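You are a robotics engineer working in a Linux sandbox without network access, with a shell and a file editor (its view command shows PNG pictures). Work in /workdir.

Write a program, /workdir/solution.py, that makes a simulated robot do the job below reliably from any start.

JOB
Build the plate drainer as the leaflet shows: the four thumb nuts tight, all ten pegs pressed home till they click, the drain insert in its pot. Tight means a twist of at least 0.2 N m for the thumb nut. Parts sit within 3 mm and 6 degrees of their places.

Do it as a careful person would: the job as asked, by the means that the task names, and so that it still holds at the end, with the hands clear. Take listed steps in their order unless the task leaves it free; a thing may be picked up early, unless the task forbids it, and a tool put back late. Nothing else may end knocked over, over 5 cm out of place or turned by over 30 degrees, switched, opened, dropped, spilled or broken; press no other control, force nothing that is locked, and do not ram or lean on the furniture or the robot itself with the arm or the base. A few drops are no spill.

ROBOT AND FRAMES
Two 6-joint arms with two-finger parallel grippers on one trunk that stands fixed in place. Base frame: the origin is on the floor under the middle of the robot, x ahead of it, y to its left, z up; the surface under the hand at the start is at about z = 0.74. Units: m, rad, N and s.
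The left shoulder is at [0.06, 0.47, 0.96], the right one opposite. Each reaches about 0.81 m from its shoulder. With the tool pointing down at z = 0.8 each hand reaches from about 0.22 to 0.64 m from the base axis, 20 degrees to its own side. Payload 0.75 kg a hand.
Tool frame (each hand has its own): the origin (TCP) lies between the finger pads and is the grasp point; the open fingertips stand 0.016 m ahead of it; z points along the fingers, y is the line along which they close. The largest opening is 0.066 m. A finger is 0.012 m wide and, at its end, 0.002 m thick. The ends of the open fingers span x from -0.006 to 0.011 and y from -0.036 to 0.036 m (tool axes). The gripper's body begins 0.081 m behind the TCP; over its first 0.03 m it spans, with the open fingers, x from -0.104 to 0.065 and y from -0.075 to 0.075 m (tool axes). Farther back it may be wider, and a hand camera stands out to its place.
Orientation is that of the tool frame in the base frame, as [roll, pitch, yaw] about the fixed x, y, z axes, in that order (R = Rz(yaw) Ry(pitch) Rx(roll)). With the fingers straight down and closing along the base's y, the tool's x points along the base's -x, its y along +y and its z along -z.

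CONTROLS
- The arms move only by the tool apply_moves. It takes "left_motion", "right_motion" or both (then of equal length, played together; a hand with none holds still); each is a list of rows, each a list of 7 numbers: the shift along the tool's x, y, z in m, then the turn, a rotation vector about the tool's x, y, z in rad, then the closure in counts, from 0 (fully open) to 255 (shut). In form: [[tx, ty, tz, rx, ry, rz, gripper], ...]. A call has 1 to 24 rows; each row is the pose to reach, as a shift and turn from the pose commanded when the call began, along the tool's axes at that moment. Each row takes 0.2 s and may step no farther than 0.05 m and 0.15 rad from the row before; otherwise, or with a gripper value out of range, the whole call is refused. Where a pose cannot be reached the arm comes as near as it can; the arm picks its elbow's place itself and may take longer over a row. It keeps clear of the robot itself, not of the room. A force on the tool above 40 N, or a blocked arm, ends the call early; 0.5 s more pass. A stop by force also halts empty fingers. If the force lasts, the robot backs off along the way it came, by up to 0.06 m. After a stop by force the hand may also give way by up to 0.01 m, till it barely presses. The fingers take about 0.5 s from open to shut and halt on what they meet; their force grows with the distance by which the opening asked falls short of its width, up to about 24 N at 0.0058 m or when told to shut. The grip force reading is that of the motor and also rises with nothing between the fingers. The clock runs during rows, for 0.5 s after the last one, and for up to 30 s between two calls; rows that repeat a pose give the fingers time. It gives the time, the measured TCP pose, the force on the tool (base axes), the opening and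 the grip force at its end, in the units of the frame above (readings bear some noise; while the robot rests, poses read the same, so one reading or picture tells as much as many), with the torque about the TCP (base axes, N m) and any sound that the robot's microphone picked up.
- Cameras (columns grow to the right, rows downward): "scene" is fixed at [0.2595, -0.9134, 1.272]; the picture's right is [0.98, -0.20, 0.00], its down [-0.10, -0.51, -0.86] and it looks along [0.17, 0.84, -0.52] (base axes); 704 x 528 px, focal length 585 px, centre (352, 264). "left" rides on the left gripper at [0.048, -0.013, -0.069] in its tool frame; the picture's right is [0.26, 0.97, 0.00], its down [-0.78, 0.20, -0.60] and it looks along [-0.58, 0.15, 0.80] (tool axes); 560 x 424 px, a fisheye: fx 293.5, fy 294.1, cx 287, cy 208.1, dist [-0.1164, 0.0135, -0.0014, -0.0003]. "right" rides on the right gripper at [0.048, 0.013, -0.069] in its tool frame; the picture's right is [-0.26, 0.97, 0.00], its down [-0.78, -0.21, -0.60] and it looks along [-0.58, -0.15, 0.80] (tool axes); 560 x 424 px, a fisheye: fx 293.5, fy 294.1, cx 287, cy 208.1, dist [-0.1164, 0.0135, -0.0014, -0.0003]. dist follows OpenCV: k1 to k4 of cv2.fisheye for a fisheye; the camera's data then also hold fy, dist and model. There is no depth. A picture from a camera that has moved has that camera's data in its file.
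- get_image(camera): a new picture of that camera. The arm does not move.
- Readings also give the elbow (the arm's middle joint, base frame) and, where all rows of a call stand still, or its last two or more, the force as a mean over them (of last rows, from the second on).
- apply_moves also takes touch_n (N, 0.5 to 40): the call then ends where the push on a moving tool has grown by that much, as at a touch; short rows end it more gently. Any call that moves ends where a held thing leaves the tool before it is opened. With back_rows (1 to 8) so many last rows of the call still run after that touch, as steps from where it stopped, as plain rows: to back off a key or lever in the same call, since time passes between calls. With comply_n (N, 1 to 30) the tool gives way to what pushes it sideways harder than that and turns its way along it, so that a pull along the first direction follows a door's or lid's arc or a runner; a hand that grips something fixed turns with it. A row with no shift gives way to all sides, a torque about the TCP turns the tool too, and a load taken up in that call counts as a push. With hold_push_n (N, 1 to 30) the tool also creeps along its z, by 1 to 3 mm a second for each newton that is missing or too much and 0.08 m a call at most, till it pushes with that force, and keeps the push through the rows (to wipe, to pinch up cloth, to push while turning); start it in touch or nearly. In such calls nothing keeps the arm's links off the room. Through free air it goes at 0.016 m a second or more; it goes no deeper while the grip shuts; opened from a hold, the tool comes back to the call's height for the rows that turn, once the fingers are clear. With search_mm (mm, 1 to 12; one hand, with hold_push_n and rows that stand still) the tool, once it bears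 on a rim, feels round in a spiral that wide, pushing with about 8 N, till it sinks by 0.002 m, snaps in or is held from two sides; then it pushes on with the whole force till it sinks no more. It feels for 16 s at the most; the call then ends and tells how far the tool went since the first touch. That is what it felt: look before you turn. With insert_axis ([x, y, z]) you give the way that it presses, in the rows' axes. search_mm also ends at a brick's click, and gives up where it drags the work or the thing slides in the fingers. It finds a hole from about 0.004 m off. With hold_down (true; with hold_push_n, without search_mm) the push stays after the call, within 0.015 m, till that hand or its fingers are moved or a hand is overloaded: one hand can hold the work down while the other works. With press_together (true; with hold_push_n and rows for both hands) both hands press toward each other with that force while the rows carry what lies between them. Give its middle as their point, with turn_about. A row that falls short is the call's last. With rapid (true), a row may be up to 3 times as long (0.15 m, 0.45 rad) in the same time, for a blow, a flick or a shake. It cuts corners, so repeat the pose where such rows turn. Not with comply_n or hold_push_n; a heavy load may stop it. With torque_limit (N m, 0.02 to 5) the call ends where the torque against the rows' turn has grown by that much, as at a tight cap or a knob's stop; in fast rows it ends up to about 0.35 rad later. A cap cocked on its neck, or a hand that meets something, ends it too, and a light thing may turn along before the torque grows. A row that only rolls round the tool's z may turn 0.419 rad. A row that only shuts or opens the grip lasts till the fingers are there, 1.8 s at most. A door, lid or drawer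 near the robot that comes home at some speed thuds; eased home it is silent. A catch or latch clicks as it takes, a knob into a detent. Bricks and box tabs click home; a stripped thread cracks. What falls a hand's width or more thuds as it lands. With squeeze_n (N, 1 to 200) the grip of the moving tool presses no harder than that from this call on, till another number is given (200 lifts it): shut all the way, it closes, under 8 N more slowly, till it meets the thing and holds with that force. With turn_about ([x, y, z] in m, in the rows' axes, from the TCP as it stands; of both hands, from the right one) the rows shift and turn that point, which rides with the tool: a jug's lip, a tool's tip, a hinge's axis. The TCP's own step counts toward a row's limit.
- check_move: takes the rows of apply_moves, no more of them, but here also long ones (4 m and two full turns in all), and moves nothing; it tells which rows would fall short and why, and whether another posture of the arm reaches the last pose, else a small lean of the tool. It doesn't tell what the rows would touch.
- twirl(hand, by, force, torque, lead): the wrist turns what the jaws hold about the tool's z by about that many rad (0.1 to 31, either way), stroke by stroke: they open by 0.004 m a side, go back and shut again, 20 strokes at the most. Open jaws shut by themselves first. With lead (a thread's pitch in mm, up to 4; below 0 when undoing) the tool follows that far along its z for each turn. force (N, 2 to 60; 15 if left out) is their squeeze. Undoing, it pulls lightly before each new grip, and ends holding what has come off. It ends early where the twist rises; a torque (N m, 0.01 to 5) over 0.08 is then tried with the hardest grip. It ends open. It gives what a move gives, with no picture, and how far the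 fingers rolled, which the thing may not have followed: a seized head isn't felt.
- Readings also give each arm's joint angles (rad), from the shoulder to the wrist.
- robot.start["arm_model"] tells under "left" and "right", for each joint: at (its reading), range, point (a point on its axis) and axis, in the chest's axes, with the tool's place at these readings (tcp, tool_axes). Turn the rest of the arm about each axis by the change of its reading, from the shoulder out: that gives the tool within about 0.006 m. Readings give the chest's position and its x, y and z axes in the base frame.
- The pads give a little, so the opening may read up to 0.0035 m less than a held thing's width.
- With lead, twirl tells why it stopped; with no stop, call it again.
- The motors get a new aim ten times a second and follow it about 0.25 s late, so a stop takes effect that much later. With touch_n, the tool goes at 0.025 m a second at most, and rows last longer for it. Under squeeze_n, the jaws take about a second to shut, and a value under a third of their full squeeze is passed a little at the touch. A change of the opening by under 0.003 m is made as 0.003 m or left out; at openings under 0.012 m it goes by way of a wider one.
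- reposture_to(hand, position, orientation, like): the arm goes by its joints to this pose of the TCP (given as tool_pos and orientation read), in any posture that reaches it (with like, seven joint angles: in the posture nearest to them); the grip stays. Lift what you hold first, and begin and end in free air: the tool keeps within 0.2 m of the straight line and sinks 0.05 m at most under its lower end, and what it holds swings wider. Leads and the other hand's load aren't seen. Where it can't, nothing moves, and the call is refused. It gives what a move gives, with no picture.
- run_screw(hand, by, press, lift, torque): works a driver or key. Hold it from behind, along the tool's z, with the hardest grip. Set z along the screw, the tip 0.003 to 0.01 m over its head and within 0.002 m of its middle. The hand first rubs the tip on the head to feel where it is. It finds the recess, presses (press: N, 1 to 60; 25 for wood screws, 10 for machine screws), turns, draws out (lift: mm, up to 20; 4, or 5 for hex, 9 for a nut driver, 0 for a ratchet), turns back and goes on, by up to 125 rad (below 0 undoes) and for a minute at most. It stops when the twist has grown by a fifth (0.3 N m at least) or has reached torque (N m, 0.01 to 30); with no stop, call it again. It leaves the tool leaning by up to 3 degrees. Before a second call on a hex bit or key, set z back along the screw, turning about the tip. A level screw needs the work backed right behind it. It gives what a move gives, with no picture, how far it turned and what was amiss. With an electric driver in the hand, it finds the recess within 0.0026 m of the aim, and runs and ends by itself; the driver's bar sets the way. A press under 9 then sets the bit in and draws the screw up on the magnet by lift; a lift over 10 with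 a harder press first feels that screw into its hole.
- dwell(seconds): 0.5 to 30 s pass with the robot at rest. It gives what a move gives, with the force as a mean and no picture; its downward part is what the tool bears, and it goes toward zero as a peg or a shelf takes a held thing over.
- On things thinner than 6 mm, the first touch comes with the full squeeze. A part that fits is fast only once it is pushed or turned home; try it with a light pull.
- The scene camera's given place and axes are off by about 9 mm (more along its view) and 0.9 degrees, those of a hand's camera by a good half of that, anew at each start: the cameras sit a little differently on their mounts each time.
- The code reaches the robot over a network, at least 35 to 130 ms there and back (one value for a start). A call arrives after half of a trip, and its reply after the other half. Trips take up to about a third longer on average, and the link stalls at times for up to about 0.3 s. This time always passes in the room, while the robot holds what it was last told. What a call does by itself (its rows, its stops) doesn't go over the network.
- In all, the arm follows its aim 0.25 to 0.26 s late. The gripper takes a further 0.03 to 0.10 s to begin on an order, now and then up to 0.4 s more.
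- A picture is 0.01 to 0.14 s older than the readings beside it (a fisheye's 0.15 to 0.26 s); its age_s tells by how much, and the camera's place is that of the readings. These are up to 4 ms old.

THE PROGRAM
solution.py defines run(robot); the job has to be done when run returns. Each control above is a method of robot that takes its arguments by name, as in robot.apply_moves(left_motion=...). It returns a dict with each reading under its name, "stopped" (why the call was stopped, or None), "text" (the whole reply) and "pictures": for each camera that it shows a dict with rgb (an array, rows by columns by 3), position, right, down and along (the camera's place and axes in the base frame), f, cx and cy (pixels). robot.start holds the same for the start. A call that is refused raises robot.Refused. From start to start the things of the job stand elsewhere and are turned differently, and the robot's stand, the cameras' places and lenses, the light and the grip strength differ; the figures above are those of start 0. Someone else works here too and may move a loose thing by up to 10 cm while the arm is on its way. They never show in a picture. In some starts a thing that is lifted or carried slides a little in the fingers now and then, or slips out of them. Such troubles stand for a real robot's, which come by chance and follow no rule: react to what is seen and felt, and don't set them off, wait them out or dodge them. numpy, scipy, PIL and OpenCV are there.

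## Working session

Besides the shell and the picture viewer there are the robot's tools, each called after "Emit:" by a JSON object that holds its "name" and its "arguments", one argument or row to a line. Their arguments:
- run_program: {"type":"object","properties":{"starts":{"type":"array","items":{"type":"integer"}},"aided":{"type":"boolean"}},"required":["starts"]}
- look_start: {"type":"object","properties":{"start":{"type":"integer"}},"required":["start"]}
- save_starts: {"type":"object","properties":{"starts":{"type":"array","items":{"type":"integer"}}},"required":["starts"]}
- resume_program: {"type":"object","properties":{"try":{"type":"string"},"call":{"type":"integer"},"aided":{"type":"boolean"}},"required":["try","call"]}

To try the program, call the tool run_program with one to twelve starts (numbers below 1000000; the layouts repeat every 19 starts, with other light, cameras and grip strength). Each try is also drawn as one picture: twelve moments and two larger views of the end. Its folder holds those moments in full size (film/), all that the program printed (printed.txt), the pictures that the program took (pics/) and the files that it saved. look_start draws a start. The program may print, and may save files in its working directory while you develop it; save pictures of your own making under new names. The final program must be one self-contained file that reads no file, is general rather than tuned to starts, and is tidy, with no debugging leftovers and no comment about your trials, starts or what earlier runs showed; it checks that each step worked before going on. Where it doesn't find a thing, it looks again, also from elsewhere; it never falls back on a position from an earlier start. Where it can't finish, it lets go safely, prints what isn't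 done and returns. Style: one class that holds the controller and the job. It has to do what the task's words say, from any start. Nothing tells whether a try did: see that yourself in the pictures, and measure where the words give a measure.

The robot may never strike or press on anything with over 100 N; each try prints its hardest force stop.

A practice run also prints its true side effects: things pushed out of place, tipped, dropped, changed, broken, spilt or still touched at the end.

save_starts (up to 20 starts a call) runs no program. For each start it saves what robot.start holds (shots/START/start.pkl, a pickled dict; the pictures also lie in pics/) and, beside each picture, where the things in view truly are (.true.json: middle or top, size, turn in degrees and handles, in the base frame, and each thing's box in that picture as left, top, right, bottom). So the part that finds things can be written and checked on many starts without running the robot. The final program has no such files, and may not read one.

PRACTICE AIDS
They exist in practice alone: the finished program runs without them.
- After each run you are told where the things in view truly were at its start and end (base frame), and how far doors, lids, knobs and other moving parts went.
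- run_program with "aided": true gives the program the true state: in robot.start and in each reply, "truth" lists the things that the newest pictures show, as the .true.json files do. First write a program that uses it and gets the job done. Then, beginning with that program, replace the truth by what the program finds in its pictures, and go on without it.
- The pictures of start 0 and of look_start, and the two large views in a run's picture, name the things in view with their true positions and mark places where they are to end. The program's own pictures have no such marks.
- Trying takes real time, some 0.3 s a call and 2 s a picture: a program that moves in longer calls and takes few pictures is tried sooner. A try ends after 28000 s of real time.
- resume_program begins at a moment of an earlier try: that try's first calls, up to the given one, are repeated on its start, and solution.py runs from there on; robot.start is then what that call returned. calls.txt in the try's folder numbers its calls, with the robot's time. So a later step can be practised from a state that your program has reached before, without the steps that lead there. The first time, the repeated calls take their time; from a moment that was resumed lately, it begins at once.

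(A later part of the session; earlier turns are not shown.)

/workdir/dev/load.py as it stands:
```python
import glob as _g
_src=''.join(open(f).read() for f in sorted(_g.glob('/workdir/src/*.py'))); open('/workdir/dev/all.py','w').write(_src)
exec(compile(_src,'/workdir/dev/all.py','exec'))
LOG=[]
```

```bash
cd /workdir; cat dev/harness.py build.py dev/rp.py dev/t1.py dev/ov.py dev/ed.py dev/sm dev/lg; ps aux | grep -c t1.py
```

```text
# ======== development harness (not part of the final file)
import os, pickle, zlib, time, traceback
LOG = []
np.set_printoptions(precision=4, suppress=True, linewidth=220)
OUT = open("log.txt", "w", buffering=1)
S = Record(n=0, t=0.0, depth=0, looks=[], truth=None, job=None, calls=[], moves=[], t0=time.time())
def say(*a): OUT.write("  " * S.depth + " ".join(map(str, a)) + "\n")
def mm(v): return "(" + ",".join("%.1f" % (1000 * x) for x in v) + ")"
def brief(a):
    if isinstance(a, Record):
        if hasattr(a, "side"): return a.name
        if hasattr(a, "depth"): return a.name
        if hasattr(a, "kind"): return "%s@%s l%d" % (a.kind, mm(a.pose[:3, 3]), np.degrees(lean(a.pose)))
        if hasattr(a, "grip"): return "%s a%.2f r%.1f o%.0f c%.1f" % (a.arm.name, a.grip.family[1], a.grip.family[0], a.grip.opening * 1000, a.cost)
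        return "."
    if isinstance(a, np.ndarray): return mm(a[:3, 3]) + "l%d" % np.degrees(lean(a)) if a.shape == (4, 4) else str(a) if a.size < 7 else "."
    if isinstance(a, (list, dict, tuple)): return "."
    if isinstance(a, float): return "%.4g" % a
    return str(a)
class Proxy:
    def __init__(s, robot): s._r = robot; s.start = robot.start; s.Refused = robot.Refused
    def __getattr__(s, name):
        def call(**kw):
            try: r = getattr(s._r, name)(**kw)
            except s.Refused as e:
                say("REFUSED", name, e); raise
            S.n += 1
            if "truth" in r: S.truth = r["truth"]
            if "time_s" in r and name != "get_image":
                S.t = r["time_s"]; hs = [h for h in ("left", "right") if h + "_motion" in kw or kw.get("hand") == h]
                o = "#%d %.1f %s" % (S.n, S.t, name[:3])
                for h in hs:
                    arm = S.job.arms[h == "right"]; P = frame(r[h + "_tool_pos"], Rotation.from_euler("xyz", r[h + "_orientation"]).as_matrix())
                    q, st = backward(inverse(arm.shoulder) @ P); T = arm.root @ forward(q[0] + arm.offsets)[0]
                    o += " %s%s %s s%.3f q5=%.2f F%s Tz%.2f w%.1f" % (h[0].upper(), len(kw.get(h + "_motion", [])), mm(T[:3, 3]), st[0], q[0][5], np.round(r[h + "_wrist_force"]).astype(int).tolist(), np.dot(r[h + "_ft_torque"], P[:3, 2]), 1000 * r[h + "_grip_width"])
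                if r.get("stopped"): o += " STOP " + str(r["stopped"])[:150]
                if "short by" in r["text"]: o += " SHORT " + r["text"][max(r["text"].find("short by") - 40, 0):][:160].replace("\n", " ")
                if r.get("heard"): o += " HEARD " + str(r["heard"])
                say(o); S.calls.append((S.n, name, kw, {k: v for k, v in r.items() if k not in ("pictures", "truth")}))
            return r
        return call
_fit = fit
def fit(parts, pose, views, *a, **k):
    r = _fit(parts, pose, views, *a, **k)
    if S.looks and len(views) == 1 and views[0].rgb is S.rgb:
        kind = next((k for k, v in SHAPES.items() if v is parts), None)
        S.looks[-1]["fits"].append(dict(kind=kind, guess=pose, pose=r.pose, score=r.score, count=r.count, camera=views[0].camera, scores=r.scores))
    return r
S.rgb = None
def dump():
    pickle.dump(dict(looks=S.looks, calls=S.calls, moves=S.moves), open("looks.pkl", "wb"))
class Dev(DrainerJob):
    def picture(s, arm):
        v = DrainerJob.picture(s, arm); S.rgb = v.rgb
        S.looks.append(dict(n=S.n, arm=arm.name, lens=v.lens, given=v.given, reading=v.reading, width=v.width, truth=S.truth, fits=[]))
        return v
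    def look(s, arm):
        v = DrainerJob.look(s, arm)
        S.looks[-1].update(camera=v.camera, mount=arm.mount, pose=arm.pose, held=arm.held and (arm.held.kind, arm.in_hand), things=[(t.kind, t.pose, t.seat and t.seat.name, t is arm.held) for t in s.things])
        say("look #%d" % S.n); return v
    def move(s, arm, goals, **k):
        q0 = arm.joints; r = DrainerJob.move(s, arm, goals, **k); e = gap(goals[-1], arm.pose)
        S.moves.append(dict(n=S.n, arm=arm.name, q0=q0, q=arm.joints, aim=backward(inverse(arm.shoulder) @ arm.command)[0][0], want=backward(inverse(arm.root) @ goals[-1])[0][0] - arm.offsets, way=arm.way, k=k, e=e, done=r, held=arm.held and arm.held.kind))
        say("   e" + mm(e[:3]), "".join(map(str, arm.way))); return r
    def checkpoint(s):
        os.makedirs("ck", exist_ok=True)
        open("ck/%d.pkl" % S.n, "wb").write(zlib.compress(pickle.dumps({k: v for k, v in vars(s).items() if k != "robot" and not callable(v)}), 1)); dump()
        say("CHECKPOINT", S.n, "t %.0f wall %.0f" % (S.t, time.time() - S.t0))
def traced(name, short):
    inner = getattr(Dev, name)
    def outer(s, *a, **k):
        head = name + " " + " ".join(x for x in map(brief, a) if x != ".")
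        if name in ("install", "bring_base") or (name in CFG.get("ck", ())): s.checkpoint()
        if name == "install" and (CFG.get("stop") and CFG["stop"] in a[0].name): raise LookupError("dev stop")
        if name == "install" and any(x in a[0].name for x in CFG.get("skip", ())): return
        if not short: say(">", head)
        f0 = len(S.looks[-1]["fits"]) if S.looks else 0; l0 = len(S.looks)
        S.depth += 1
        err = None
        try: r = inner(s, *a, **k)
        except InterruptedError as e: err = e; r = "ASTRAY"
        finally: S.depth -= 1
        if short:
            fits = S.looks[-1]["fits"][f0:] if len(S.looks) == l0 and l0 else []
            best = max(fits, key=lambda f: f["score"], default=None)
            say("-", head, "=", brief(r), "" if not best else "[%d fits s%.2f n%d d%s r%s]" % (len(fits), best["score"], best["count"], mm(gap(fits[0]["guess"], best["pose"])[:3]), mm(gap(fits[0]["guess"], best["pose"])[3:])))
        else: say("<", name, brief(r))
        if err: raise err
        return r
    setattr(Dev, name, outer)
for n in "bring_base install pick put_down restage set_aside drag find_base fit_in enter lodge sink screw tighten press check line_up find_again search let_go prepare wiggle travel".split():
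    if hasattr(Dev, n): traced(n, False)
for n in "sight_base sight_loose sight_held aim standing".split():
    if hasattr(Dev, n): traced(n, True)
def run(robot):
    p = Proxy(robot)
    if CFG.get("resume"):
        job = Dev.__new__(Dev); vars(job).update(pickle.loads(zlib.decompress(open(CFG["resume"], "rb").read()))); job.robot = p
        S.n = int(os.path.basename(CFG["resume"])[:-4]); job.prepare = lambda: None
        if len(job.open_seats) < len(seats()) or CFG.get("nodrag"): job.bring_base = lambda: None
    else: job = Dev(p)
    S.job = job
    try:
        if CFG.get("script"): exec(open(CFG["script"]).read(), {**globals(), "job": job})
        else: job.run()
    except Exception:
        say(traceback.format_exc()); print(traceback.format_exc()[-700:])
    dump(); print("calls %d sim %.0f wall %.0f" % (S.n, S.t, time.time() - S.t0))
import sys,glob
src=''.join(open(f).read() for f in sorted(glob.glob('/workdir/src/*.py')))
if sys.argv[1:]!=['final']:
    cfg=eval('dict(%s)'%','.join(sys.argv[1:]))
    src+='\n\nCFG = %r\n'%cfg+open('/workdir/dev/harness.py').read()
compile(src,'solution.py','exec'); open('/workdir/solution.py','w').write(src); print(len(src.splitlines()),'lines')
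"""offline replay of the survey: calibrate + take_stock"""
import sys,glob,os,pickle,json,time
sys.path.insert(0,'/workdir/dev')
_argv=sys.argv; sys.argv=sys.argv[:1]
exec(open('/workdir/dev/ov.py').read().split("if __name__")[0]); sys.argv=_argv
import multiprocessing as mp
class Rep(DrainerJob):
    def read(s,r): pass
def surveyed(run):
    j=Rep(Record(start=None)); V=[]
    if os.path.exists(f'/workdir/runs/{run}/looks.pkl'): Ls=rundata(run)['looks'][:26]
    else:
        import data; Ls=[]
        for h in ('left','right'):
            for d in [d for d in data.load(run)[1] if d['h']==h][:13]:
                Ls.append(dict(file=d['f'],lens={k:d['c'][k] for k in ('f','fy','cx','cy','dist')},width=d['w'],given=d['C'],reading=d['tool'],arm=h))
    for L in Ls:
        v=view_of({k:x for k,x in L.items() if k!='camera'}); v.arm=j.arms[L['arm']=='right']; V.append(v)
    return j,V
def allruns():
    R={}
    for d in sorted(glob.glob('/workdir/runs/0*')):
        r=os.path.basename(d); n=int(r[:3])
        if n in (18,19) or (n>=39 and 'resume' not in open(d+'/solution.py').read().split('CFG = ')[-1].split('\n')[0] and os.path.exists(d+'/looks.pkl')): R[int(r[9:])]=r
    return list(R.values())
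exec(open('/workdir/dev/rp.py').read())
def one(run):
    cv2.setNumThreads(1); t0=time.time(); j,V=surveyed(run); n=[]
    adj=j.adjust
    def adjust(s): n.append('%d+%d'%tuple(sum(v.arm is a for v,_ in s) for a in j.arms)); return adj(s)
    j.adjust=adjust; j.calibrate(V); t1=time.time()
    if not j.base: return run+' NO BASE '+str(n)
    j.take_stock(V); o='%s(%d) %s base %s cal %ds stock %ds '%(run,int(run[9:])%19,' '.join(n),np.round(j.base.pose[:2,3]*1000),t1-t0,time.time()-t1)
    o+=' '.join('%s!!%d'%(k,len(j.of_kind(k))) for k,c in COUNTS.items() if len(j.of_kind(k))!=c)
    pickle.dump({k:v for k,v in vars(j).items() if k not in('robot','adjust')},open('dev/cache/J%s.pkl'%run[9:],'wb')); return o
R=[r for r in allruns() if len(sys.argv)<2 or r[9:] in sys.argv[1:]]
with mp.Pool(2) as p:
    for o in p.imap(one,R): print(o,flush=True)
"""./py dev/ov.py RUN n n n ... : overlays of the fits made in these looks -> v/s.png"""
import sys,glob,os,pickle
sys.path.insert(0,'/workdir/dev')
exec(open('/workdir/dev/load.py').read())
from sheet import sheet
np.set_printoptions(precision=2,suppress=True,linewidth=200)
_c={}
def rundata(run):
    if run not in _c:
        run=os.path.basename(glob.glob(f'/workdir/runs/{run}*')[0]) if not os.path.isdir(f'/workdir/runs/{run}') else run
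        D=pickle.load(open(f'/workdir/runs/{run}/looks.pkl','rb'))
        fs=sorted([f for f in glob.glob(f'/workdir/runs/{run}/pics/*.png') if not os.path.basename(f).startswith('000')],key=lambda f:int(os.path.basename(f).split('_')[0]))
        for L,f in zip(D['looks'][::-1],fs[::-1]): L['file']=f
        D['by']={L['n']:L for L in D['looks']}; _c[run]=D
    return _c[run]
def view_of(L):
    rgb=cv2.GaussianBlur(cv2.imread(L['file'])[...,::-1].astype(np.float32),(0,0),.7); lens=L['lens']
    rows,columns=np.indices(rgb.shape[:2]); inside=np.hypot(columns-lens['cx'],rows-lens['cy'])<.945*lens['f']
    blank=np.where(np.pad(inside[2:-2,2:-2],2),-9,9).astype(np.float32); v=Record(lens=lens,rgb=rgb,blank=blank,width=L['width'],given=L['given'],reading=L['reading'])
    if 'camera' in L:
        v.camera=L['camera']; v.hand=blank.copy()
        for p in finger_shape(v.width): paint(v.hand,lens,inverse(L['mount']),p,9,3)
        v.cover=v.hand; v.things=[Record(kind=k,pose=p,seat=s,held=h) for k,p,s,h in L['things']]
    return v
def canvas(v,z=2,g=.7): return cv2.resize((255*(v.rgb/255)**g).astype(np.uint8),None,fx=z,fy=z,interpolation=cv2.INTER_CUBIC)
def drawfit(v,parts,pose,im,z=2):
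    for s,sl,w,idx,pl in edge_profiles(v,parts,pose,4):
        o,c=best_edges(s,np.zeros(len(s)),1.5); m=c*np.exp(-.5*(o/1.2)**2)
        for u,k in zip(pl[:,4],m):
            x,y=np.round((u+.5)*z-.5).astype(int); im[max(y,0):y+2,max(x,0):x+2]=(0,255,0) if k>.5 else (255,255,0) if k>.2 else (255,0,0)
    return im
def overlay(L,z=2):
    v=view_of(L); im=canvas(v,z); best={}
    for f in L['fits']:
        if f['kind'] and (f['kind'] not in best or f['score']>best[f['kind']]['score'] or True) :
            key=(f['kind'],f['camera'] is L.get('mount') or np.allclose(f['camera'],L.get('mount',0)))
            if key not in best or f['score']>best[key]['score']: best[key]=f
    for (kind,own),f in best.items():
        w=Record(**vars(v)); w.camera=f['camera']
        if not own: cover_up(w,[t for t in v.things if t.kind!='board' and not (t.kind==kind and size(t.pose[:3,3]-f['guess'][:3,3])<.012)])
        drawfit(w,SHAPES[kind],f['pose'],im,z)
    cv2.putText(im,'#%d '%L['n']+' '.join('%s %.2f'%(k[0],f['score']) for k,f in best.items()),(4,14*z),0,.45*z,(255,255,0),z//2+1)
    return im
if __name__=='__main__':
    import argparse; a=argparse.ArgumentParser(); a.add_argument('items',nargs='*'); a.add_argument('-c',type=int,default=2); a.add_argument('-s',type=float,default=.7); a.add_argument('-z',type=int,default=2); a.add_argument('--crop',type=lambda s:tuple(map(int,s.split(','))))
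    a=a.parse_args(); ims=[]
    for it in a.items:
        if it.isdigit() and '_' not in it: 
            im=overlay(D['by'][int(it)],a.z)
            if a.crop: x0,y0,x1,y1=[c*a.z for c in a.crop]; im=im[y0:y1,x0:x1]
            ims.append(im)
        else: D=rundata(it)
    sheet(ims,'/workdir/v/s.png',a.c,a.s)
import glob
def rep(old,new,count=1):
    fs=[f for f in glob.glob('/workdir/src/*.py') if old in open(f).read()]
    assert len(fs)==1,('files',fs,old[:80]); s=open(fs[0]).read(); assert s.count(old)==count,(s.count(old),old[:80]); open(fs[0],'w').write(s.replace(old,new))
def between(start,end,new):
    """replace from `start` up to (not including) `end`"""
    fs=[f for f in glob.glob('/workdir/src/*.py') if start in open(f).read()]
    assert len(fs)==1,('files',fs,start[:80]); s=open(fs[0]).read(); assert s.count(start)==1,start; i=s.index(start); j=s.index(end,i+len(start)) if end else len(s); open(fs[0],'w').write(s[:i]+new+s[j:])
#!/bin/bash
# sm RUN : one line per seat
python3 - "$@" <<'PY'
import sys,re,glob
for run in sys.argv[1:]:
  for d in sorted(glob.glob('/workdir/runs/'+run+'*')):
    print('==',d.split('/')[-1]); cur='';t=0;t0=0; items=[]
    for l in open(d+'/log.txt'):
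        s=l.strip()
        m=re.match(r'#(\d+) ([\d.]+)',s)
        if m: t=float(m[2]); n=m[1]
        if s.startswith('CHECKPOINT'): ck=s.split()[1]
        if s.startswith('> install') or s.startswith('> bring_base'):
            if cur: items.append(cur+' %ds'%(t-t0))
            nm=re.sub(r'peg (\d) of the (\w)\w+ row',r'p\2\1',s[2:].replace('install ','')); cur='[%s] %s:'%(ck,nm); t0=t
        for k,c in (('> restage',' RESTAGE'),('> set_aside',' ASIDE'),('> search',' SEARCH'),('> drag',' d'),('< enter True','+'),('< enter False','-'),('< lodge False','L'),('> wiggle','w'),('> tighten','t'),('< press False',' PF'),('< screw False',' SF'),('< check False',' CF'),('< line_up None',' LU'),('REFUSED',' REFUSED'),('Traceback',' TRACE')):
            if s.startswith(k): cur+=c
        if s.startswith('> pick'): cur+=' '+s.split()[4][0].upper()+s.split()[5][1:]+('r' if s.split()[6]!='r0.0' else '')
        if '= ASTRAY' in s: cur+=' !'+s.split()[1]
        if s.startswith('- standing') and 'nut' in s: cur+='.'
        if 'HEARD' in s: cur+='<'+s.split('HEARD ')[1][:14]+'>'
        if ' STOP ' in s and 'torque' not in s and 'twist' not in s: cur+='{'+n+' '+s.split(' STOP ')[1][16:60]+'}'
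        if ' SHORT ' in s: cur+='{'+n+' short}'
    items.append(cur+' %ds'%(t-t0)); print(' | '.join(items))
PY
#!/bin/bash
# lg RUN FROMPATTERN [lines] : compact log
awk -v p="$2" '$0~p{f=1} f' /workdir/runs/$1/log.txt | grep -v -e '^ *<' -e '> travel' -e '> let_go' -e '> wiggle' -e '^ *look #' | sed 's/^ *//; s/ app / /; s/ q5=/ q/; s/, /,/g' | sed -e ':a' -e 'N;$!ba' -e 's/\ne(/ e(/g' | cut -c1-${4:-150} | head -${3:-60}
4
```

```bash
cd /workdir; cat v/t1.txt; ./py dev/ov.py 039_start38 543 039_start41 428 527 576 962 039_start42 279 -c 3 -s 0.55
```

```text
018_start19(0) 6+8 7+8 7+8 base [521. -40.] cal 8s stock 15s 
018_start20(1) 8+9 8+9 8+9 base [481. -12.] cal 9s stock 17s 
018_start21(2) 6+8 7+8 7+8 base [530. -52.] cal 7s stock 23s board!!1
018_start22(3) 8+8 8+8 8+8 base [498.  76.] cal 7s stock 14s 
018_start23(4) 6+8 6+8 6+8 base [542.  -1.] cal 7s stock 16s board!!1
018_start24(5) 6+8 6+8 6+8 base [520. -61.] cal 7s stock 23s 
```

View /workdir/v/s.png

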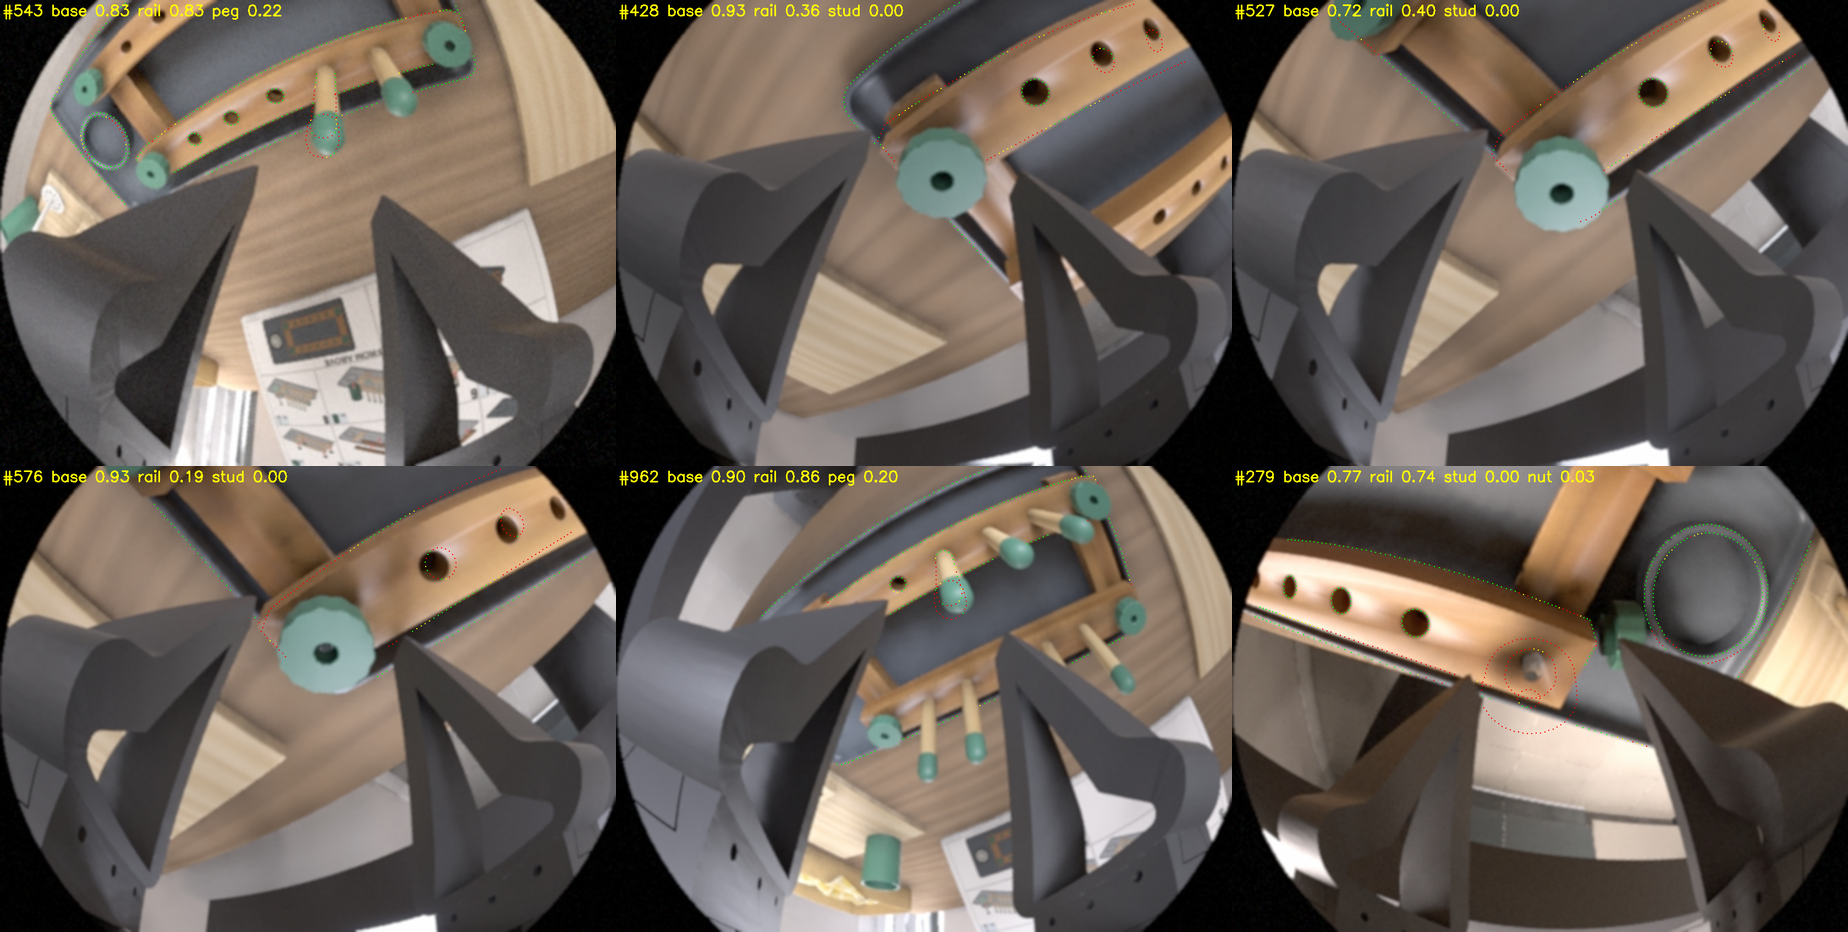

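```bash
cd /workdir; dev/lg 039_start38 '#52[0-9] ' 45 170; ./py dev/ov.py 039_start38 543 039_start41 962 -c 2 -s 1 -z 4 --crop 220,20,420,180
```

```text
#520 861.9 R5 (442.6,64.3,864.5) s0.563 q0.09 F[3,3,4] Tz0.05 w10.5 e(0.8,0.5,0.3) 122002
- sight_held right True = True [18 fits s0.88 n89 d(-0.2,0.3,-0.6) r(7.8,-22.8,-2.8)]
- sight_base  = (387.5,-4.7,740.4)l0 [1 fits s0.95 n56 d(0.5,-2.4,0.4) r(0.1,0.4,-0.4)]
- aim peg 2 of the far row = (440.5,59.7,808.6)l0 [4 fits s0.95 n56 d(0.5,-2.4,0.4) r(0.1,0.4,-0.4)]
> enter right peg 2 of the far row (443.6,62.8,842.1)l27 0 0
#522 863.2 R2 (443.4,62.7,862.1) s0.563 q0.09 F[6,8,-1] Tz0.02 w10.5
#523 864.2 R2 (442.9,63.0,862.5) s0.562 q0.10 F[5,7,0] Tz-0.01 w10.5
#524 865.3 R2 (442.7,62.9,861.6) s0.562 q0.10 F[7,10,-1] Tz0.04 w10.5
#525 866.7 R4 (442.4,62.9,858.0) s0.562 q0.09 F[0,0,7] Tz0.05 w10.5
#526 868.0 R3 (443.0,63.6,857.9) s0.562 q0.10 F[6,6,10] Tz0.05 w10.5
#527 869.4 R3 (443.7,64.9,868.2) s0.562 q0.10 F[7,11,-3] Tz-0.02 w10.5
> line_up right peg 2 of the far row (443.6,62.8,842.1)l27 (443.0,63.6,857.9)l29
#528 870.6 R3 (442.8,62.2,862.4) s0.567 q0.07 F[-10,-13,0] Tz-0.04 w10.5 e(-0.8,-0.6,-0.3) 020220
- sight_held right True = True [18 fits s0.91 n89 d(0.7,-0.0,-0.6) r(1.3,23.4,-1.1)]
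- sight_base  = (387.2,-4.6,740.6)l0 [1 fits s0.95 n59 d(-0.2,-0.2,0.6) r(0.7,0.5,-2.5)]
- aim peg 2 of the far row = (440.3,59.9,809.2)l0 [4 fits s0.95 n59 d(-0.2,-0.2,0.6) r(0.7,0.5,-2.5)]
> enter right peg 2 of the far row (442.8,62.1,844.3)l29 0 0
#530 872.0 R2 (444.5,63.5,863.8) s0.567 q0.07 F[0,0,-1] Tz0.03 w10.5
#531 873.1 R2 (444.1,64.3,864.2) s0.568 q0.07 F[6,8,1] Tz0.03 w10.5
#532 874.6 R4 (442.8,63.5,856.4) s0.567 q0.07 F[0,1,4] Tz-0.02 w10.5
#533 875.8 R3 (442.8,63.2,854.0) s0.567 q0.07 F[3,6,7] Tz-0.00 w10.5
#534 877.0 R3 (442.4,62.8,851.1) s0.567 q0.07 F[-8,-12,6] Tz-0.01 w10.5
#535 878.5 R4 (442.5,62.7,850.6) s0.567 q0.07 F[3,4,9] Tz-0.01 w10.5
#536 880.0 R4 (442.7,62.8,849.7) s0.567 q0.06 F[-5,-5,7] Tz0.05 w10.5
> lodge right peg 2 of the far row (442.8,62.1,844.3)l29
- sight_held right = True [1 fits s0.83 n89 d(-0.2,0.1,0.3) r(-1.5,-7.9,0.6)]
#538 881.2 R1 (441.4,61.2,842.3) s0.566 q0.06 F[2,3,-2] Tz0.04 w23.5
#539 883.0 R6 (437.4,56.2,889.6) s0.566 q0.06 F[-1,0,-4] Tz-0.04 w23.5 e(-0.1,0.7,4.0) 100121
> press peg@(440.2,59.9,816.2) l0 peg 2 of the far row
#540 887.8 R20 (290.9,-421.2,1020.2) s0.349 q0.27 F[7,3,3] Tz0.01 w23.5
#541 888.6 R1 (290.6,-421.4,1020.3) s0.349 q0.26 F[7,2,2] Tz-0.01 w23.5 e(0.6,-1.4,0.3) 002002
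#542 892.7 L17 (440.8,60.5,897.5) s0.538 q0.04 F[1,-2,4] Tz-0.01 w36.0 e(0.9,0.2,0.6) 022102
- sight_base  = (387.6,-3.7,739.5)l0 [1 fits s0.83 n191 d(0.6,0.4,-0.5) r(0.9,-0.8,1.4)]
- aim peg 2 of the far row = (440.3,61.4,809.0)l0 [4 fits s0.83 n170 d(49.3,33.8,30.9) r(1.4,0.9,0.9)]
#544 894.8 L5 (441.8,59.1,928.1) s0.548 q0.04 F[0,0,-5] Tz0.04 w36.0 e(1.0,-1.4,0.6) 100121
- standing left peg@(440.2,59.9,816.2) l0 peg 2 of the far row = ASTRAY 
> search peg [0.4402 0.0615 0.8162]
#545 899.1 L18 (441.2,60.5,944.7) s0.550 q1.54 F[6,-6,-2] Tz0.02 w66.0 e(1.0,-1.0,4.7) 200022
#547 903.5 L18 (440.3,62.0,900.2) s0.537 q0.04 F[2,-2,4] Tz0.03 w66.0 e(0.1,0.5,0.2) 122100
#549 908.1 L18 (441.2,60.6,901.0) s0.539 q-1.46 F[-6,6,-1] Tz-0.02 w66.0 e(1.0,-0.9,1.0) 120110
- sight_base  = (387.7,-3.6,739.6)l0 
> press peg@(441.4,62.1,813.5) l2 peg 2 of the far row
#551 914.5 L18 (441.4,63.7,892.6) s0.536 q0.04 F[-1,0,3] Tz-0.02 w36.0 e(-0.9,0.6,-1.5) 222002
- sight_base  = (388.0,-3.6,739.7)l0 [1 fits s0.82 n190 d(0.2,-0.0,-0.3) r(0.6,-0.8,0.2)]
- aim peg 2 of the far row = (440.6,61.4,809.1)l0 [4 fits s0.82 n173 d(48.9,33.2,31.0) r(1.4,1.0,-0.4)]
```

View /workdir/v/s.png

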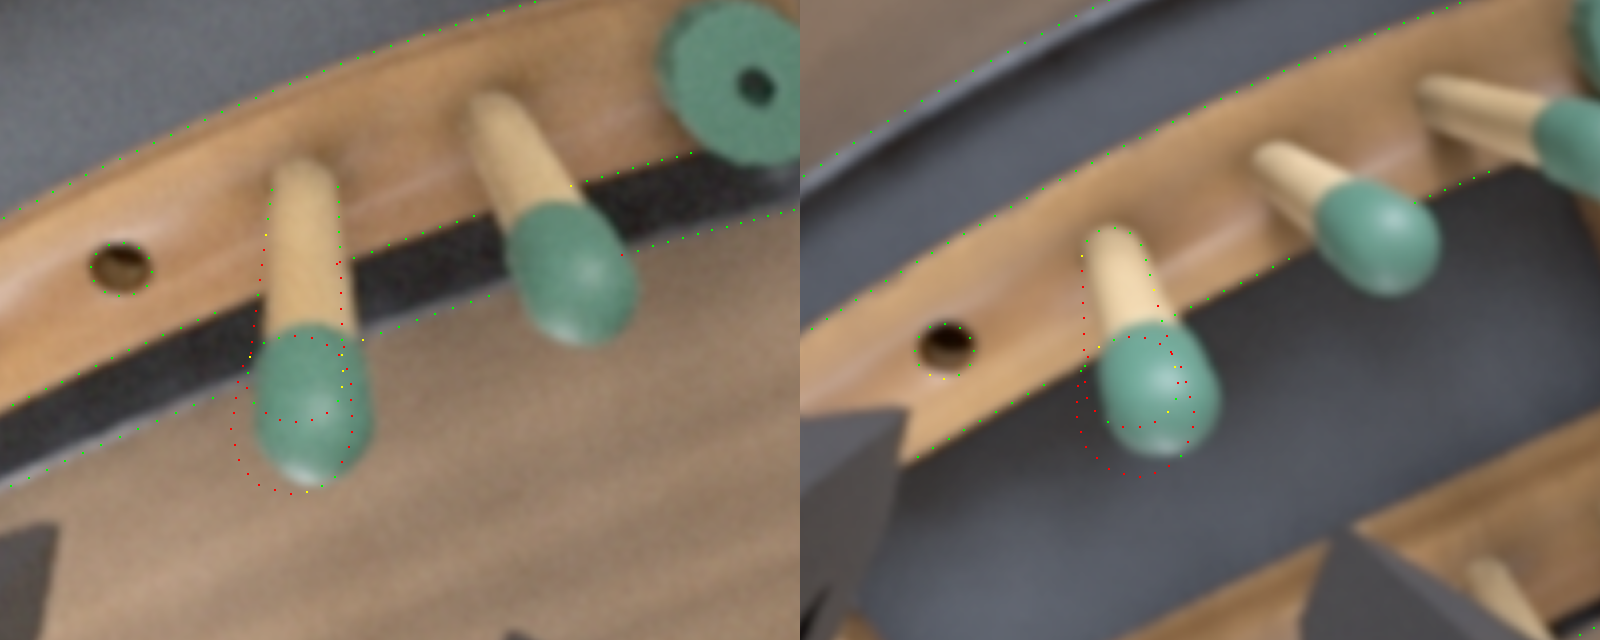

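```bash
cd /workdir; dev/lg 039_start42 '#26[3-9] ' 42 150; echo; dev/lg 039_start41 '#40[5-9] ' 50 150
```

```text
#264 427.6 R16 (363.7,-324.8,810.6) s0.342 q-0.09 F[1,1,3] Tz-0.02 w66.0 e(0.4,0.6,0.7) 022202
- sight_loose nut@(363.3,-325.4,755.4) l0 = None [1 fits s0.75 n85 d(-0.8,0.6,-0.2) r(-0.2,0.2,0.8)]
#266 428.9 R3 (362.9,-324.5,797.8) s0.341 q-0.08 F[2,1,4] Tz0.03 w42.9 e(0.3,0.3,0.2) 222101
#267 430.3 R4 (362.6,-324.9,767.4) s0.338 q-0.09 F[2,2,3] Tz0.07 w42.9 e(-0.0,-0.0,-0.3) 122001
#268 431.1 R1 (362.0,-325.2,767.1) s0.338 q-0.09 F[-2,-1,0] Tz0.00 w25.7
#269 432.7 R5 (361.7,-325.3,791.3) s0.339 q-0.09 F[-2,-1,-5] Tz-0.03 w25.7 e(-0.4,-0.1,-0.8) 100121
> fit_in right near right nut
#270 436.0 R13 (331.2,-87.7,830.7) s0.475 q-0.08 F[-5,-8,1] Tz-0.04 w25.7 e(0.3,-0.7,-0.2) 220122
> line_up right near right nut (330.9,-87.1,798.9)l0 None
#271 437.4 R4 (330.5,-87.0,818.2) s0.474 q-0.08 F[1,3,3] Tz0.04 w25.7 e(-0.4,0.0,0.3) 222101
- sight_held right False = True [1 fits s0.71 n95 d(0.1,0.4,-0.7) r(1.4,-17.5,-1.1)]
- sight_base  = (377.8,-20.3,740.0)l0 [1 fits s0.83 n288 d(-0.8,2.0,0.0) r(-0.9,1.0,1.1)]
- aim near right nut = (330.3,-85.5,789.2)l0 [5 fits s0.83 n288 d(-0.8,2.0,0.0) r(-0.9,1.0,1.1)]
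> enter right near right nut (330.4,-86.2,800.4)l0 0 0
#273 438.5 R2 (332.5,-84.3,818.2) s0.473 q-0.07 F[1,0,-2] Tz-0.00 w25.7
#274 439.5 R2 (332.5,-83.5,818.2) s0.474 q-0.08 F[3,3,-1] Tz-0.04 w25.7
#275 440.9 R4 (330.5,-86.4,806.5) s0.474 q-0.08 F[0,-2,5] Tz0.05 w25.7
> lodge right near right nut (330.4,-86.2,800.4)l0
#276 443.2 R8 (330.3,-87.3,802.4) s0.474 q2.84 F[-1,-2,1] Tz-0.05 w23.8
> screw nut@(330.3,-85.5,792.0) l0 near right nut
#277 444.5 R1 (330.1,-87.5,802.5) s0.474 q2.84 F[-1,-3,-1] Tz0.02 w45.5
#278 447.9 R14 (330.3,-87.3,802.7) s0.475 q-2.84 F[0,0,-2] Tz0.01 w45.5
- sight_base  = (377.2,-17.9,739.8)l0 [1 fits s0.77 n254 d(-0.4,3.3,-0.2) r(-0.5,-0.8,13.7)]
- aim near right nut = (330.7,-82.4,787.7)l0 [5 fits s0.77 n254 d(-0.4,3.3,-0.2) r(-0.5,-0.8,13.7)]
#280 449.7 R5 (330.5,-87.3,832.1) s0.478 q-2.84 F[-1,-2,-5] Tz-0.04 w45.5 e(0.2,-0.0,-0.6) 100121
- standing right nut@(330.3,-85.5,792.0) l0 near right nut = ASTRAY 
> search nut [ 0.3308 -0.0825  0.792 ]
#281 454.4 R20 (331.6,-82.6,870.1) s0.467 q-0.55 F[7,8,-1] Tz-0.03 w65.7
#282 459.0 R20 (331.1,-82.0,900.8) s0.455 q1.48 F[6,8,0] Tz-0.07 w65.7 e(0.3,0.5,0.8) 202002
#284 463.4 R18 (331.0,-82.6,900.6) s0.455 q-0.02 F[0,0,2] Tz0.06 w65.7 e(0.2,-0.0,0.6) 121110
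#286 467.7 R18 (331.4,-82.2,899.7) s0.456 q-1.52 F[-3,-6,0] Tz-0.03 w65.7 e(0.6,0.3,-0.3) 120120
- sight_base  = (378.0,-18.5,740.5)l0 
#288 474.2 R20 (368.6,-130.1,901.0) s0.442 q0.63 F[6,8,-2] Tz-0.01 w65.7
#289 477.0 R11 (379.9,-149.5,900.8) s0.436 q1.48 F[6,8,0] Tz-0.07 w65.7 e(0.9,0.5,0.8) 002102
#291 481.4 R18 (379.4,-149.7,901.1) s0.436 q-0.02 F[2,1,-1] Tz0.04 w65.7 e(0.4,0.3,1.1) 211020
#293 485.7 R18 (379.6,-150.0,901.0) s0.436 q-1.52 F[4,3,2] Tz0.03 w65.7 e(0.6,-0.0,1.0) 112110
- sight_base  = (378.0,-18.1,740.0)l0 
#295 494.3 R20 (495.6,-148.4,903.5) s0.523 q0.64 F[-7,-6,0] Tz0.02 w65.7
#296 497.1 R11 (537.3,-157.5,899.6) s0.549 q1.48 F[-11,-8,-2] Tz-0.05 w65.7 e(0.2,0.3,-0.4) 020222
#298 501.4 R18 (537.3,-158.0,901.3) s0.548 q-0.02 F[7,5,-2] Tz0.05 w65.7 e(0.2,-0.2,1.3) 102100
#300 505.8 R18 (537.2,-157.2,899.4) s0.549 q-1.53 F[-9,-6,0] Tz0.00 w65.7 e(0.1,0.6,-0.6) 120220
- sight_base  = (378.9,-17.8,740.2)l0 

#405 652.7 L2 (423.6,157.4,823.7) s0.479 q-0.04 F[-1,1,-1] Tz0.00 w23.9
#406 654.3 L5 (421.0,158.9,811.6) s0.480 q-0.04 F[-8,6,9] Tz0.04 w23.9
#407 655.5 L3 (422.1,158.3,817.7) s0.480 q-0.05 F[0,0,-5] Tz-0.00 w23.9
> line_up left far left nut (421.2,159.5,803.5)l0 (421.0,158.9,811.6)l0
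#408 656.7 L3 (421.8,159.5,823.8) s0.480 q-0.04 F[-2,2,-5] Tz-0.01 w23.9 e(0.6,0.0,1.3) 200122
- sight_held left False = True [1 fits s0.70 n90 d(0.0,-0.0,-0.0) r(1.3,-20.5,-0.4)]
- sight_base  = (355.3,25.3,739.7)l0 [1 fits s0.88 n53 d(-0.1,-0.8,-0.3) r(0.5,0.0,1.0)]
- aim far left nut = (420.3,160.2,784.8)l0 [5 fits s0.88 n53 d(-0.1,-0.8,-0.3) r(0.5,0.0,1.0)]
> enter left far left nut (420.9,159.6,803.6)l0 -0.0007 0
#410 657.9 L2 (424.6,157.6,824.3) s0.480 q-0.04 F[2,-1,-1] Tz0.03 w23.9
#411 658.9 L2 (424.6,157.6,824.4) s0.480 q-0.04 F[1,0,-2] Tz0.03 w23.9
#412 659.9 L2 (424.3,157.4,824.4) s0.480 q-0.04 F[5,-4,-1] Tz0.03 w23.9
#413 660.9 L2 (424.2,157.5,824.4) s0.481 q-0.04 F[4,-3,-1] Tz-0.00 w23.9
#414 661.9 L2 (422.7,158.3,824.5) s0.480 q-0.04 F[-3,2,-2] Tz0.01 w23.9
#415 663.5 L5 (420.2,160.1,811.5) s0.480 q-0.04 F[-2,2,8] Tz0.01 w23.9
#416 664.8 L3 (421.1,158.7,818.4) s0.481 q-0.04 F[1,-2,-4] Tz0.01 w23.9
> line_up left far left nut (420.9,159.6,803.6)l0 (420.2,160.1,811.5)l0
#417 666.0 L3 (422.5,158.9,823.1) s0.481 q-0.04 F[9,-8,-3] Tz-0.02 w23.9 e(1.5,-0.7,0.5) 102102
- sight_held left False = True [1 fits s0.72 n91 d(-0.3,0.0,0.1) r(1.1,-32.4,-0.4)]
- sight_base  = (354.9,26.0,739.6)l0 [1 fits s0.89 n52 d(-0.3,-0.2,-0.4) r(0.5,0.0,4.9)]
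- aim far left nut = (419.2,161.0,786.8)l0 [5 fits s0.89 n52 d(-0.3,-0.2,-0.4) r(0.5,0.0,4.9)]
> enter left far left nut (420.4,160.3,803.5)l0 0.0007 0
#419 667.2 L2 (424.0,157.9,823.3) s0.480 q-0.04 F[-2,1,0] Tz0.01 w23.9
#420 668.8 L5 (422.7,159.1,814.6) s0.480 q-0.04 F[-3,3,11] Tz0.01 w23.9
#421 669.8 L2 (423.1,158.7,817.2) s0.481 q-0.04 F[-2,2,-5] Tz-0.00 w23.9
> line_up left far left nut (420.4,160.3,803.5)l0 (422.7,159.1,814.6)l0
#422 671.0 L3 (421.7,159.8,823.0) s0.480 q-0.04 F[9,-8,-3] Tz0.00 w23.9 e(1.3,-0.5,0.5) 102001
- sight_held left False = True [1 fits s0.74 n91 d(-0.1,0.1,0.1) r(1.1,-17.2,-0.8)]
- sight_base  = (354.8,26.1,739.7)l0 [1 fits s0.90 n52 d(0.2,-0.7,-0.3) r(0.6,-0.0,0.5)]
- aim far left nut = (419.5,161.2,784.9)l0 [5 fits s0.90 n52 d(0.2,-0.7,-0.3) r(0.6,-0.0,0.5)]
> enter left far left nut (418.7,161.1,806.6)l0 0 0.0007
#424 672.5 L4 (419.0,161.3,811.7) s0.480 q-0.04 F[-2,1,5] Tz0.01 w23.9
> lodge left far left nut (418.7,161.1,806.6)l0
#425 675.2 L8 (419.7,160.9,811.3) s0.480 q2.84 F[2,-3,7] Tz-0.05 w23.9
> screw nut@(419.5,161.2,792.0) l0 far left nut
#426 676.0 L1 (419.3,160.8,810.7) s0.480 q2.84 F[-3,2,-2] Tz-0.03 w46.0
#427 679.4 L14 (419.5,160.6,811.2) s0.480 q-2.84 F[2,-2,0] Tz0.02 w46.0
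- sight_base  = None [3 fits s0.93 n51 d(9.9,-5.4,-0.1) r(-0.4,-0.6,78.6)]
- aim far left nut = None [7 fits s0.93 n51 d(9.9,-5.4,-0.1) r(-0.4,-0.6,78.6)]
#429 681.4 L5 (419.2,161.0,840.8) s0.485 q-2.84 F[0,1,-6] Tz-0.02 w46.0 e(-0.3,0.4,-0.4) 100121
- standing left nut@(419.5,161.2,792.0) l0 far left nut = ASTRAY 
> search nut [0.4195 0.1612 0.792 ]
#430 686.1 L20 (420.6,158.8,874.2) s0.470 q-0.55 F[8,-7,-2] Tz-0.05 w65.9
#431 690.7 L20 (421.0,160.9,901.1) s0.455 q1.50 F[9,-7,0] Tz-0.06 w65.9 e(1.5,-0.3,1.1) 202102
#433 695.0 L18 (418.9,161.0,901.6) s0.455 q0.00 F[-1,1,-1] Tz0.02 w65.9 e(-0.6,-0.2,1.6) 111020
#435 699.4 L18 (420.2,160.7,898.5) s0.455 q-1.50 F[0,0,3] Tz0.01 w65.9 e(0.7,-0.5,-1.5) 122100
- sight_base  = (355.6,26.7,739.4)l0 
> screw nut@(418.5,161.5,792.5) l0 far left nut
#437 701.6 L1 (419.9,160.6,898.7) s0.455 q-1.50 F[-5,4,-3] Tz-0.04 w46.0
#438 703.1 L4 (420.9,160.5,899.4) s0.455 q-2.84 F[1,0,0] Tz0.03 w46.0
```

```bash
cd /workdir; dev/sm 039
```

```text
== 039_start38
[42] bring_base: RESTAGE R0.00 d 58s | [70] right bearer: R0.00+ 33s | [90] left bearer: L-0.26+ 31s | [110] far rail: L-0.26-+ 33s | [134] near rail: L0.00-+ 33s | [157] far right nut: R0.00+.......t. 116s | [221] near right nut: R0.00+.......t. 119s | [291] far left nut: RESTAGE R0.26 L0.00 ASIDE L0.00+.......t. 164s | [390] near left nut: RESTAGE R0.80 L0.00+.......t. 140s | [472] pf1: R-0.52+<snap> 60s | [509] pf2: R-0.52-+ !standing SEARCH<snap> 89s | [561] pf3: R-0.52+<snap> 53s | [595] pf4: R-0.26+<snap> 44s | [627] pf5: R-0.26-+<snap> 42s | [658] pn1: R-0.52+<snap> 51s | [690] pn2: R-0.52-+<snap> 69s | [735] pn3: R-0.26-+<snap> 53s | [772] pn4: R-0.26+<snap> 42s | [803] pn5: R0.00+<snap> 39s | [830] pot: R-0.26+ 28s | [848] insert: R0.00 LU ASIDE R0.00 LU ASIDE R0.00 LU ASIDE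 R0.00 LU ASIDE R0.00 LU ASIDE R0.00 LU ASIDE R0.00 LU ASIDE R0.00 LU ASIDE R0.00 LU ASIDE R0.00+ !standing SEARCH 508s
== 039_start40
 TRACE 33s
== 039_start41
[42] bring_base: RESTAGE R0.00 RESTAGE R-0.26 RESTAGE L0.52 RESTAGE R0.00 d 133s | [110] right bearer: L0.52+ 38s | [134] left bearer: L0.00+ 29s | [153] far rail: L-0.26{161  (left hand): the held thing left the tool; } SEARCH L-0.26+ 61s | [188] near rail: L0.00+ 28s | [207] far right nut: R0.00 ASIDE R0.00 ASIDE R0.00+.......t. 144s | [301] near right nut: R0.00+.......t. 117s | [370] far left nut: RESTAGE R0.00 L0.00----+ !standing. SEARCH.......t. 190s | [487] near left nut: RESTAGE R0.00 L0.00-+ !standing. SEARCH...... !standing. SEARCH L0.00+t.tt. 225s | [620] pf1: R-0.87 LU ASIDE L-0.52---+<snap> 109s | [696] pf2: R-0.52+<snap> 54s | [729] pf3: R-0.52+<snap> 59s | [765] pf4: R-0.52+<snap> 50s | [794] pf5: R-0.26--+<snap> 53s | [834] pn1: R-0.52+<snap> 51s | [865] pn2: R-0.52-+<snap> 60s | [902] pn3: R-0.52-----+ !standing SEARCH R-0.52 LU ASIDE !sight_loose SEARCH R-0.52 LU ASIDE !sight_loose SEARCH RESTAGE SEARCH RESTAGE SEARCH RESTAGE SEARCH RESTAGE SEARCH RESTAGE SEARCH RESTAGE SEARCH RESTAGE SEARCH RESTAGE SEARCH RESTAGE SEARCH RESTAGE SEARCH 477s
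== 039_start42
[42] bring_base: RESTAGE R0.00 RESTAGE R-0.26 RESTAGE R-0.26 RESTAGE L0.00 d 130s | [107] right bearer: R0.00+ 33s | [127] left bearer: L0.00+ 34s | [148] far rail: L-0.26-+ 32s | [172] near rail: L0.00+ 25s | [189] far right nut: R0.00+.......tt. 123s | [263] near right nut: R0.00+ !standing. SEARCH 218s
```

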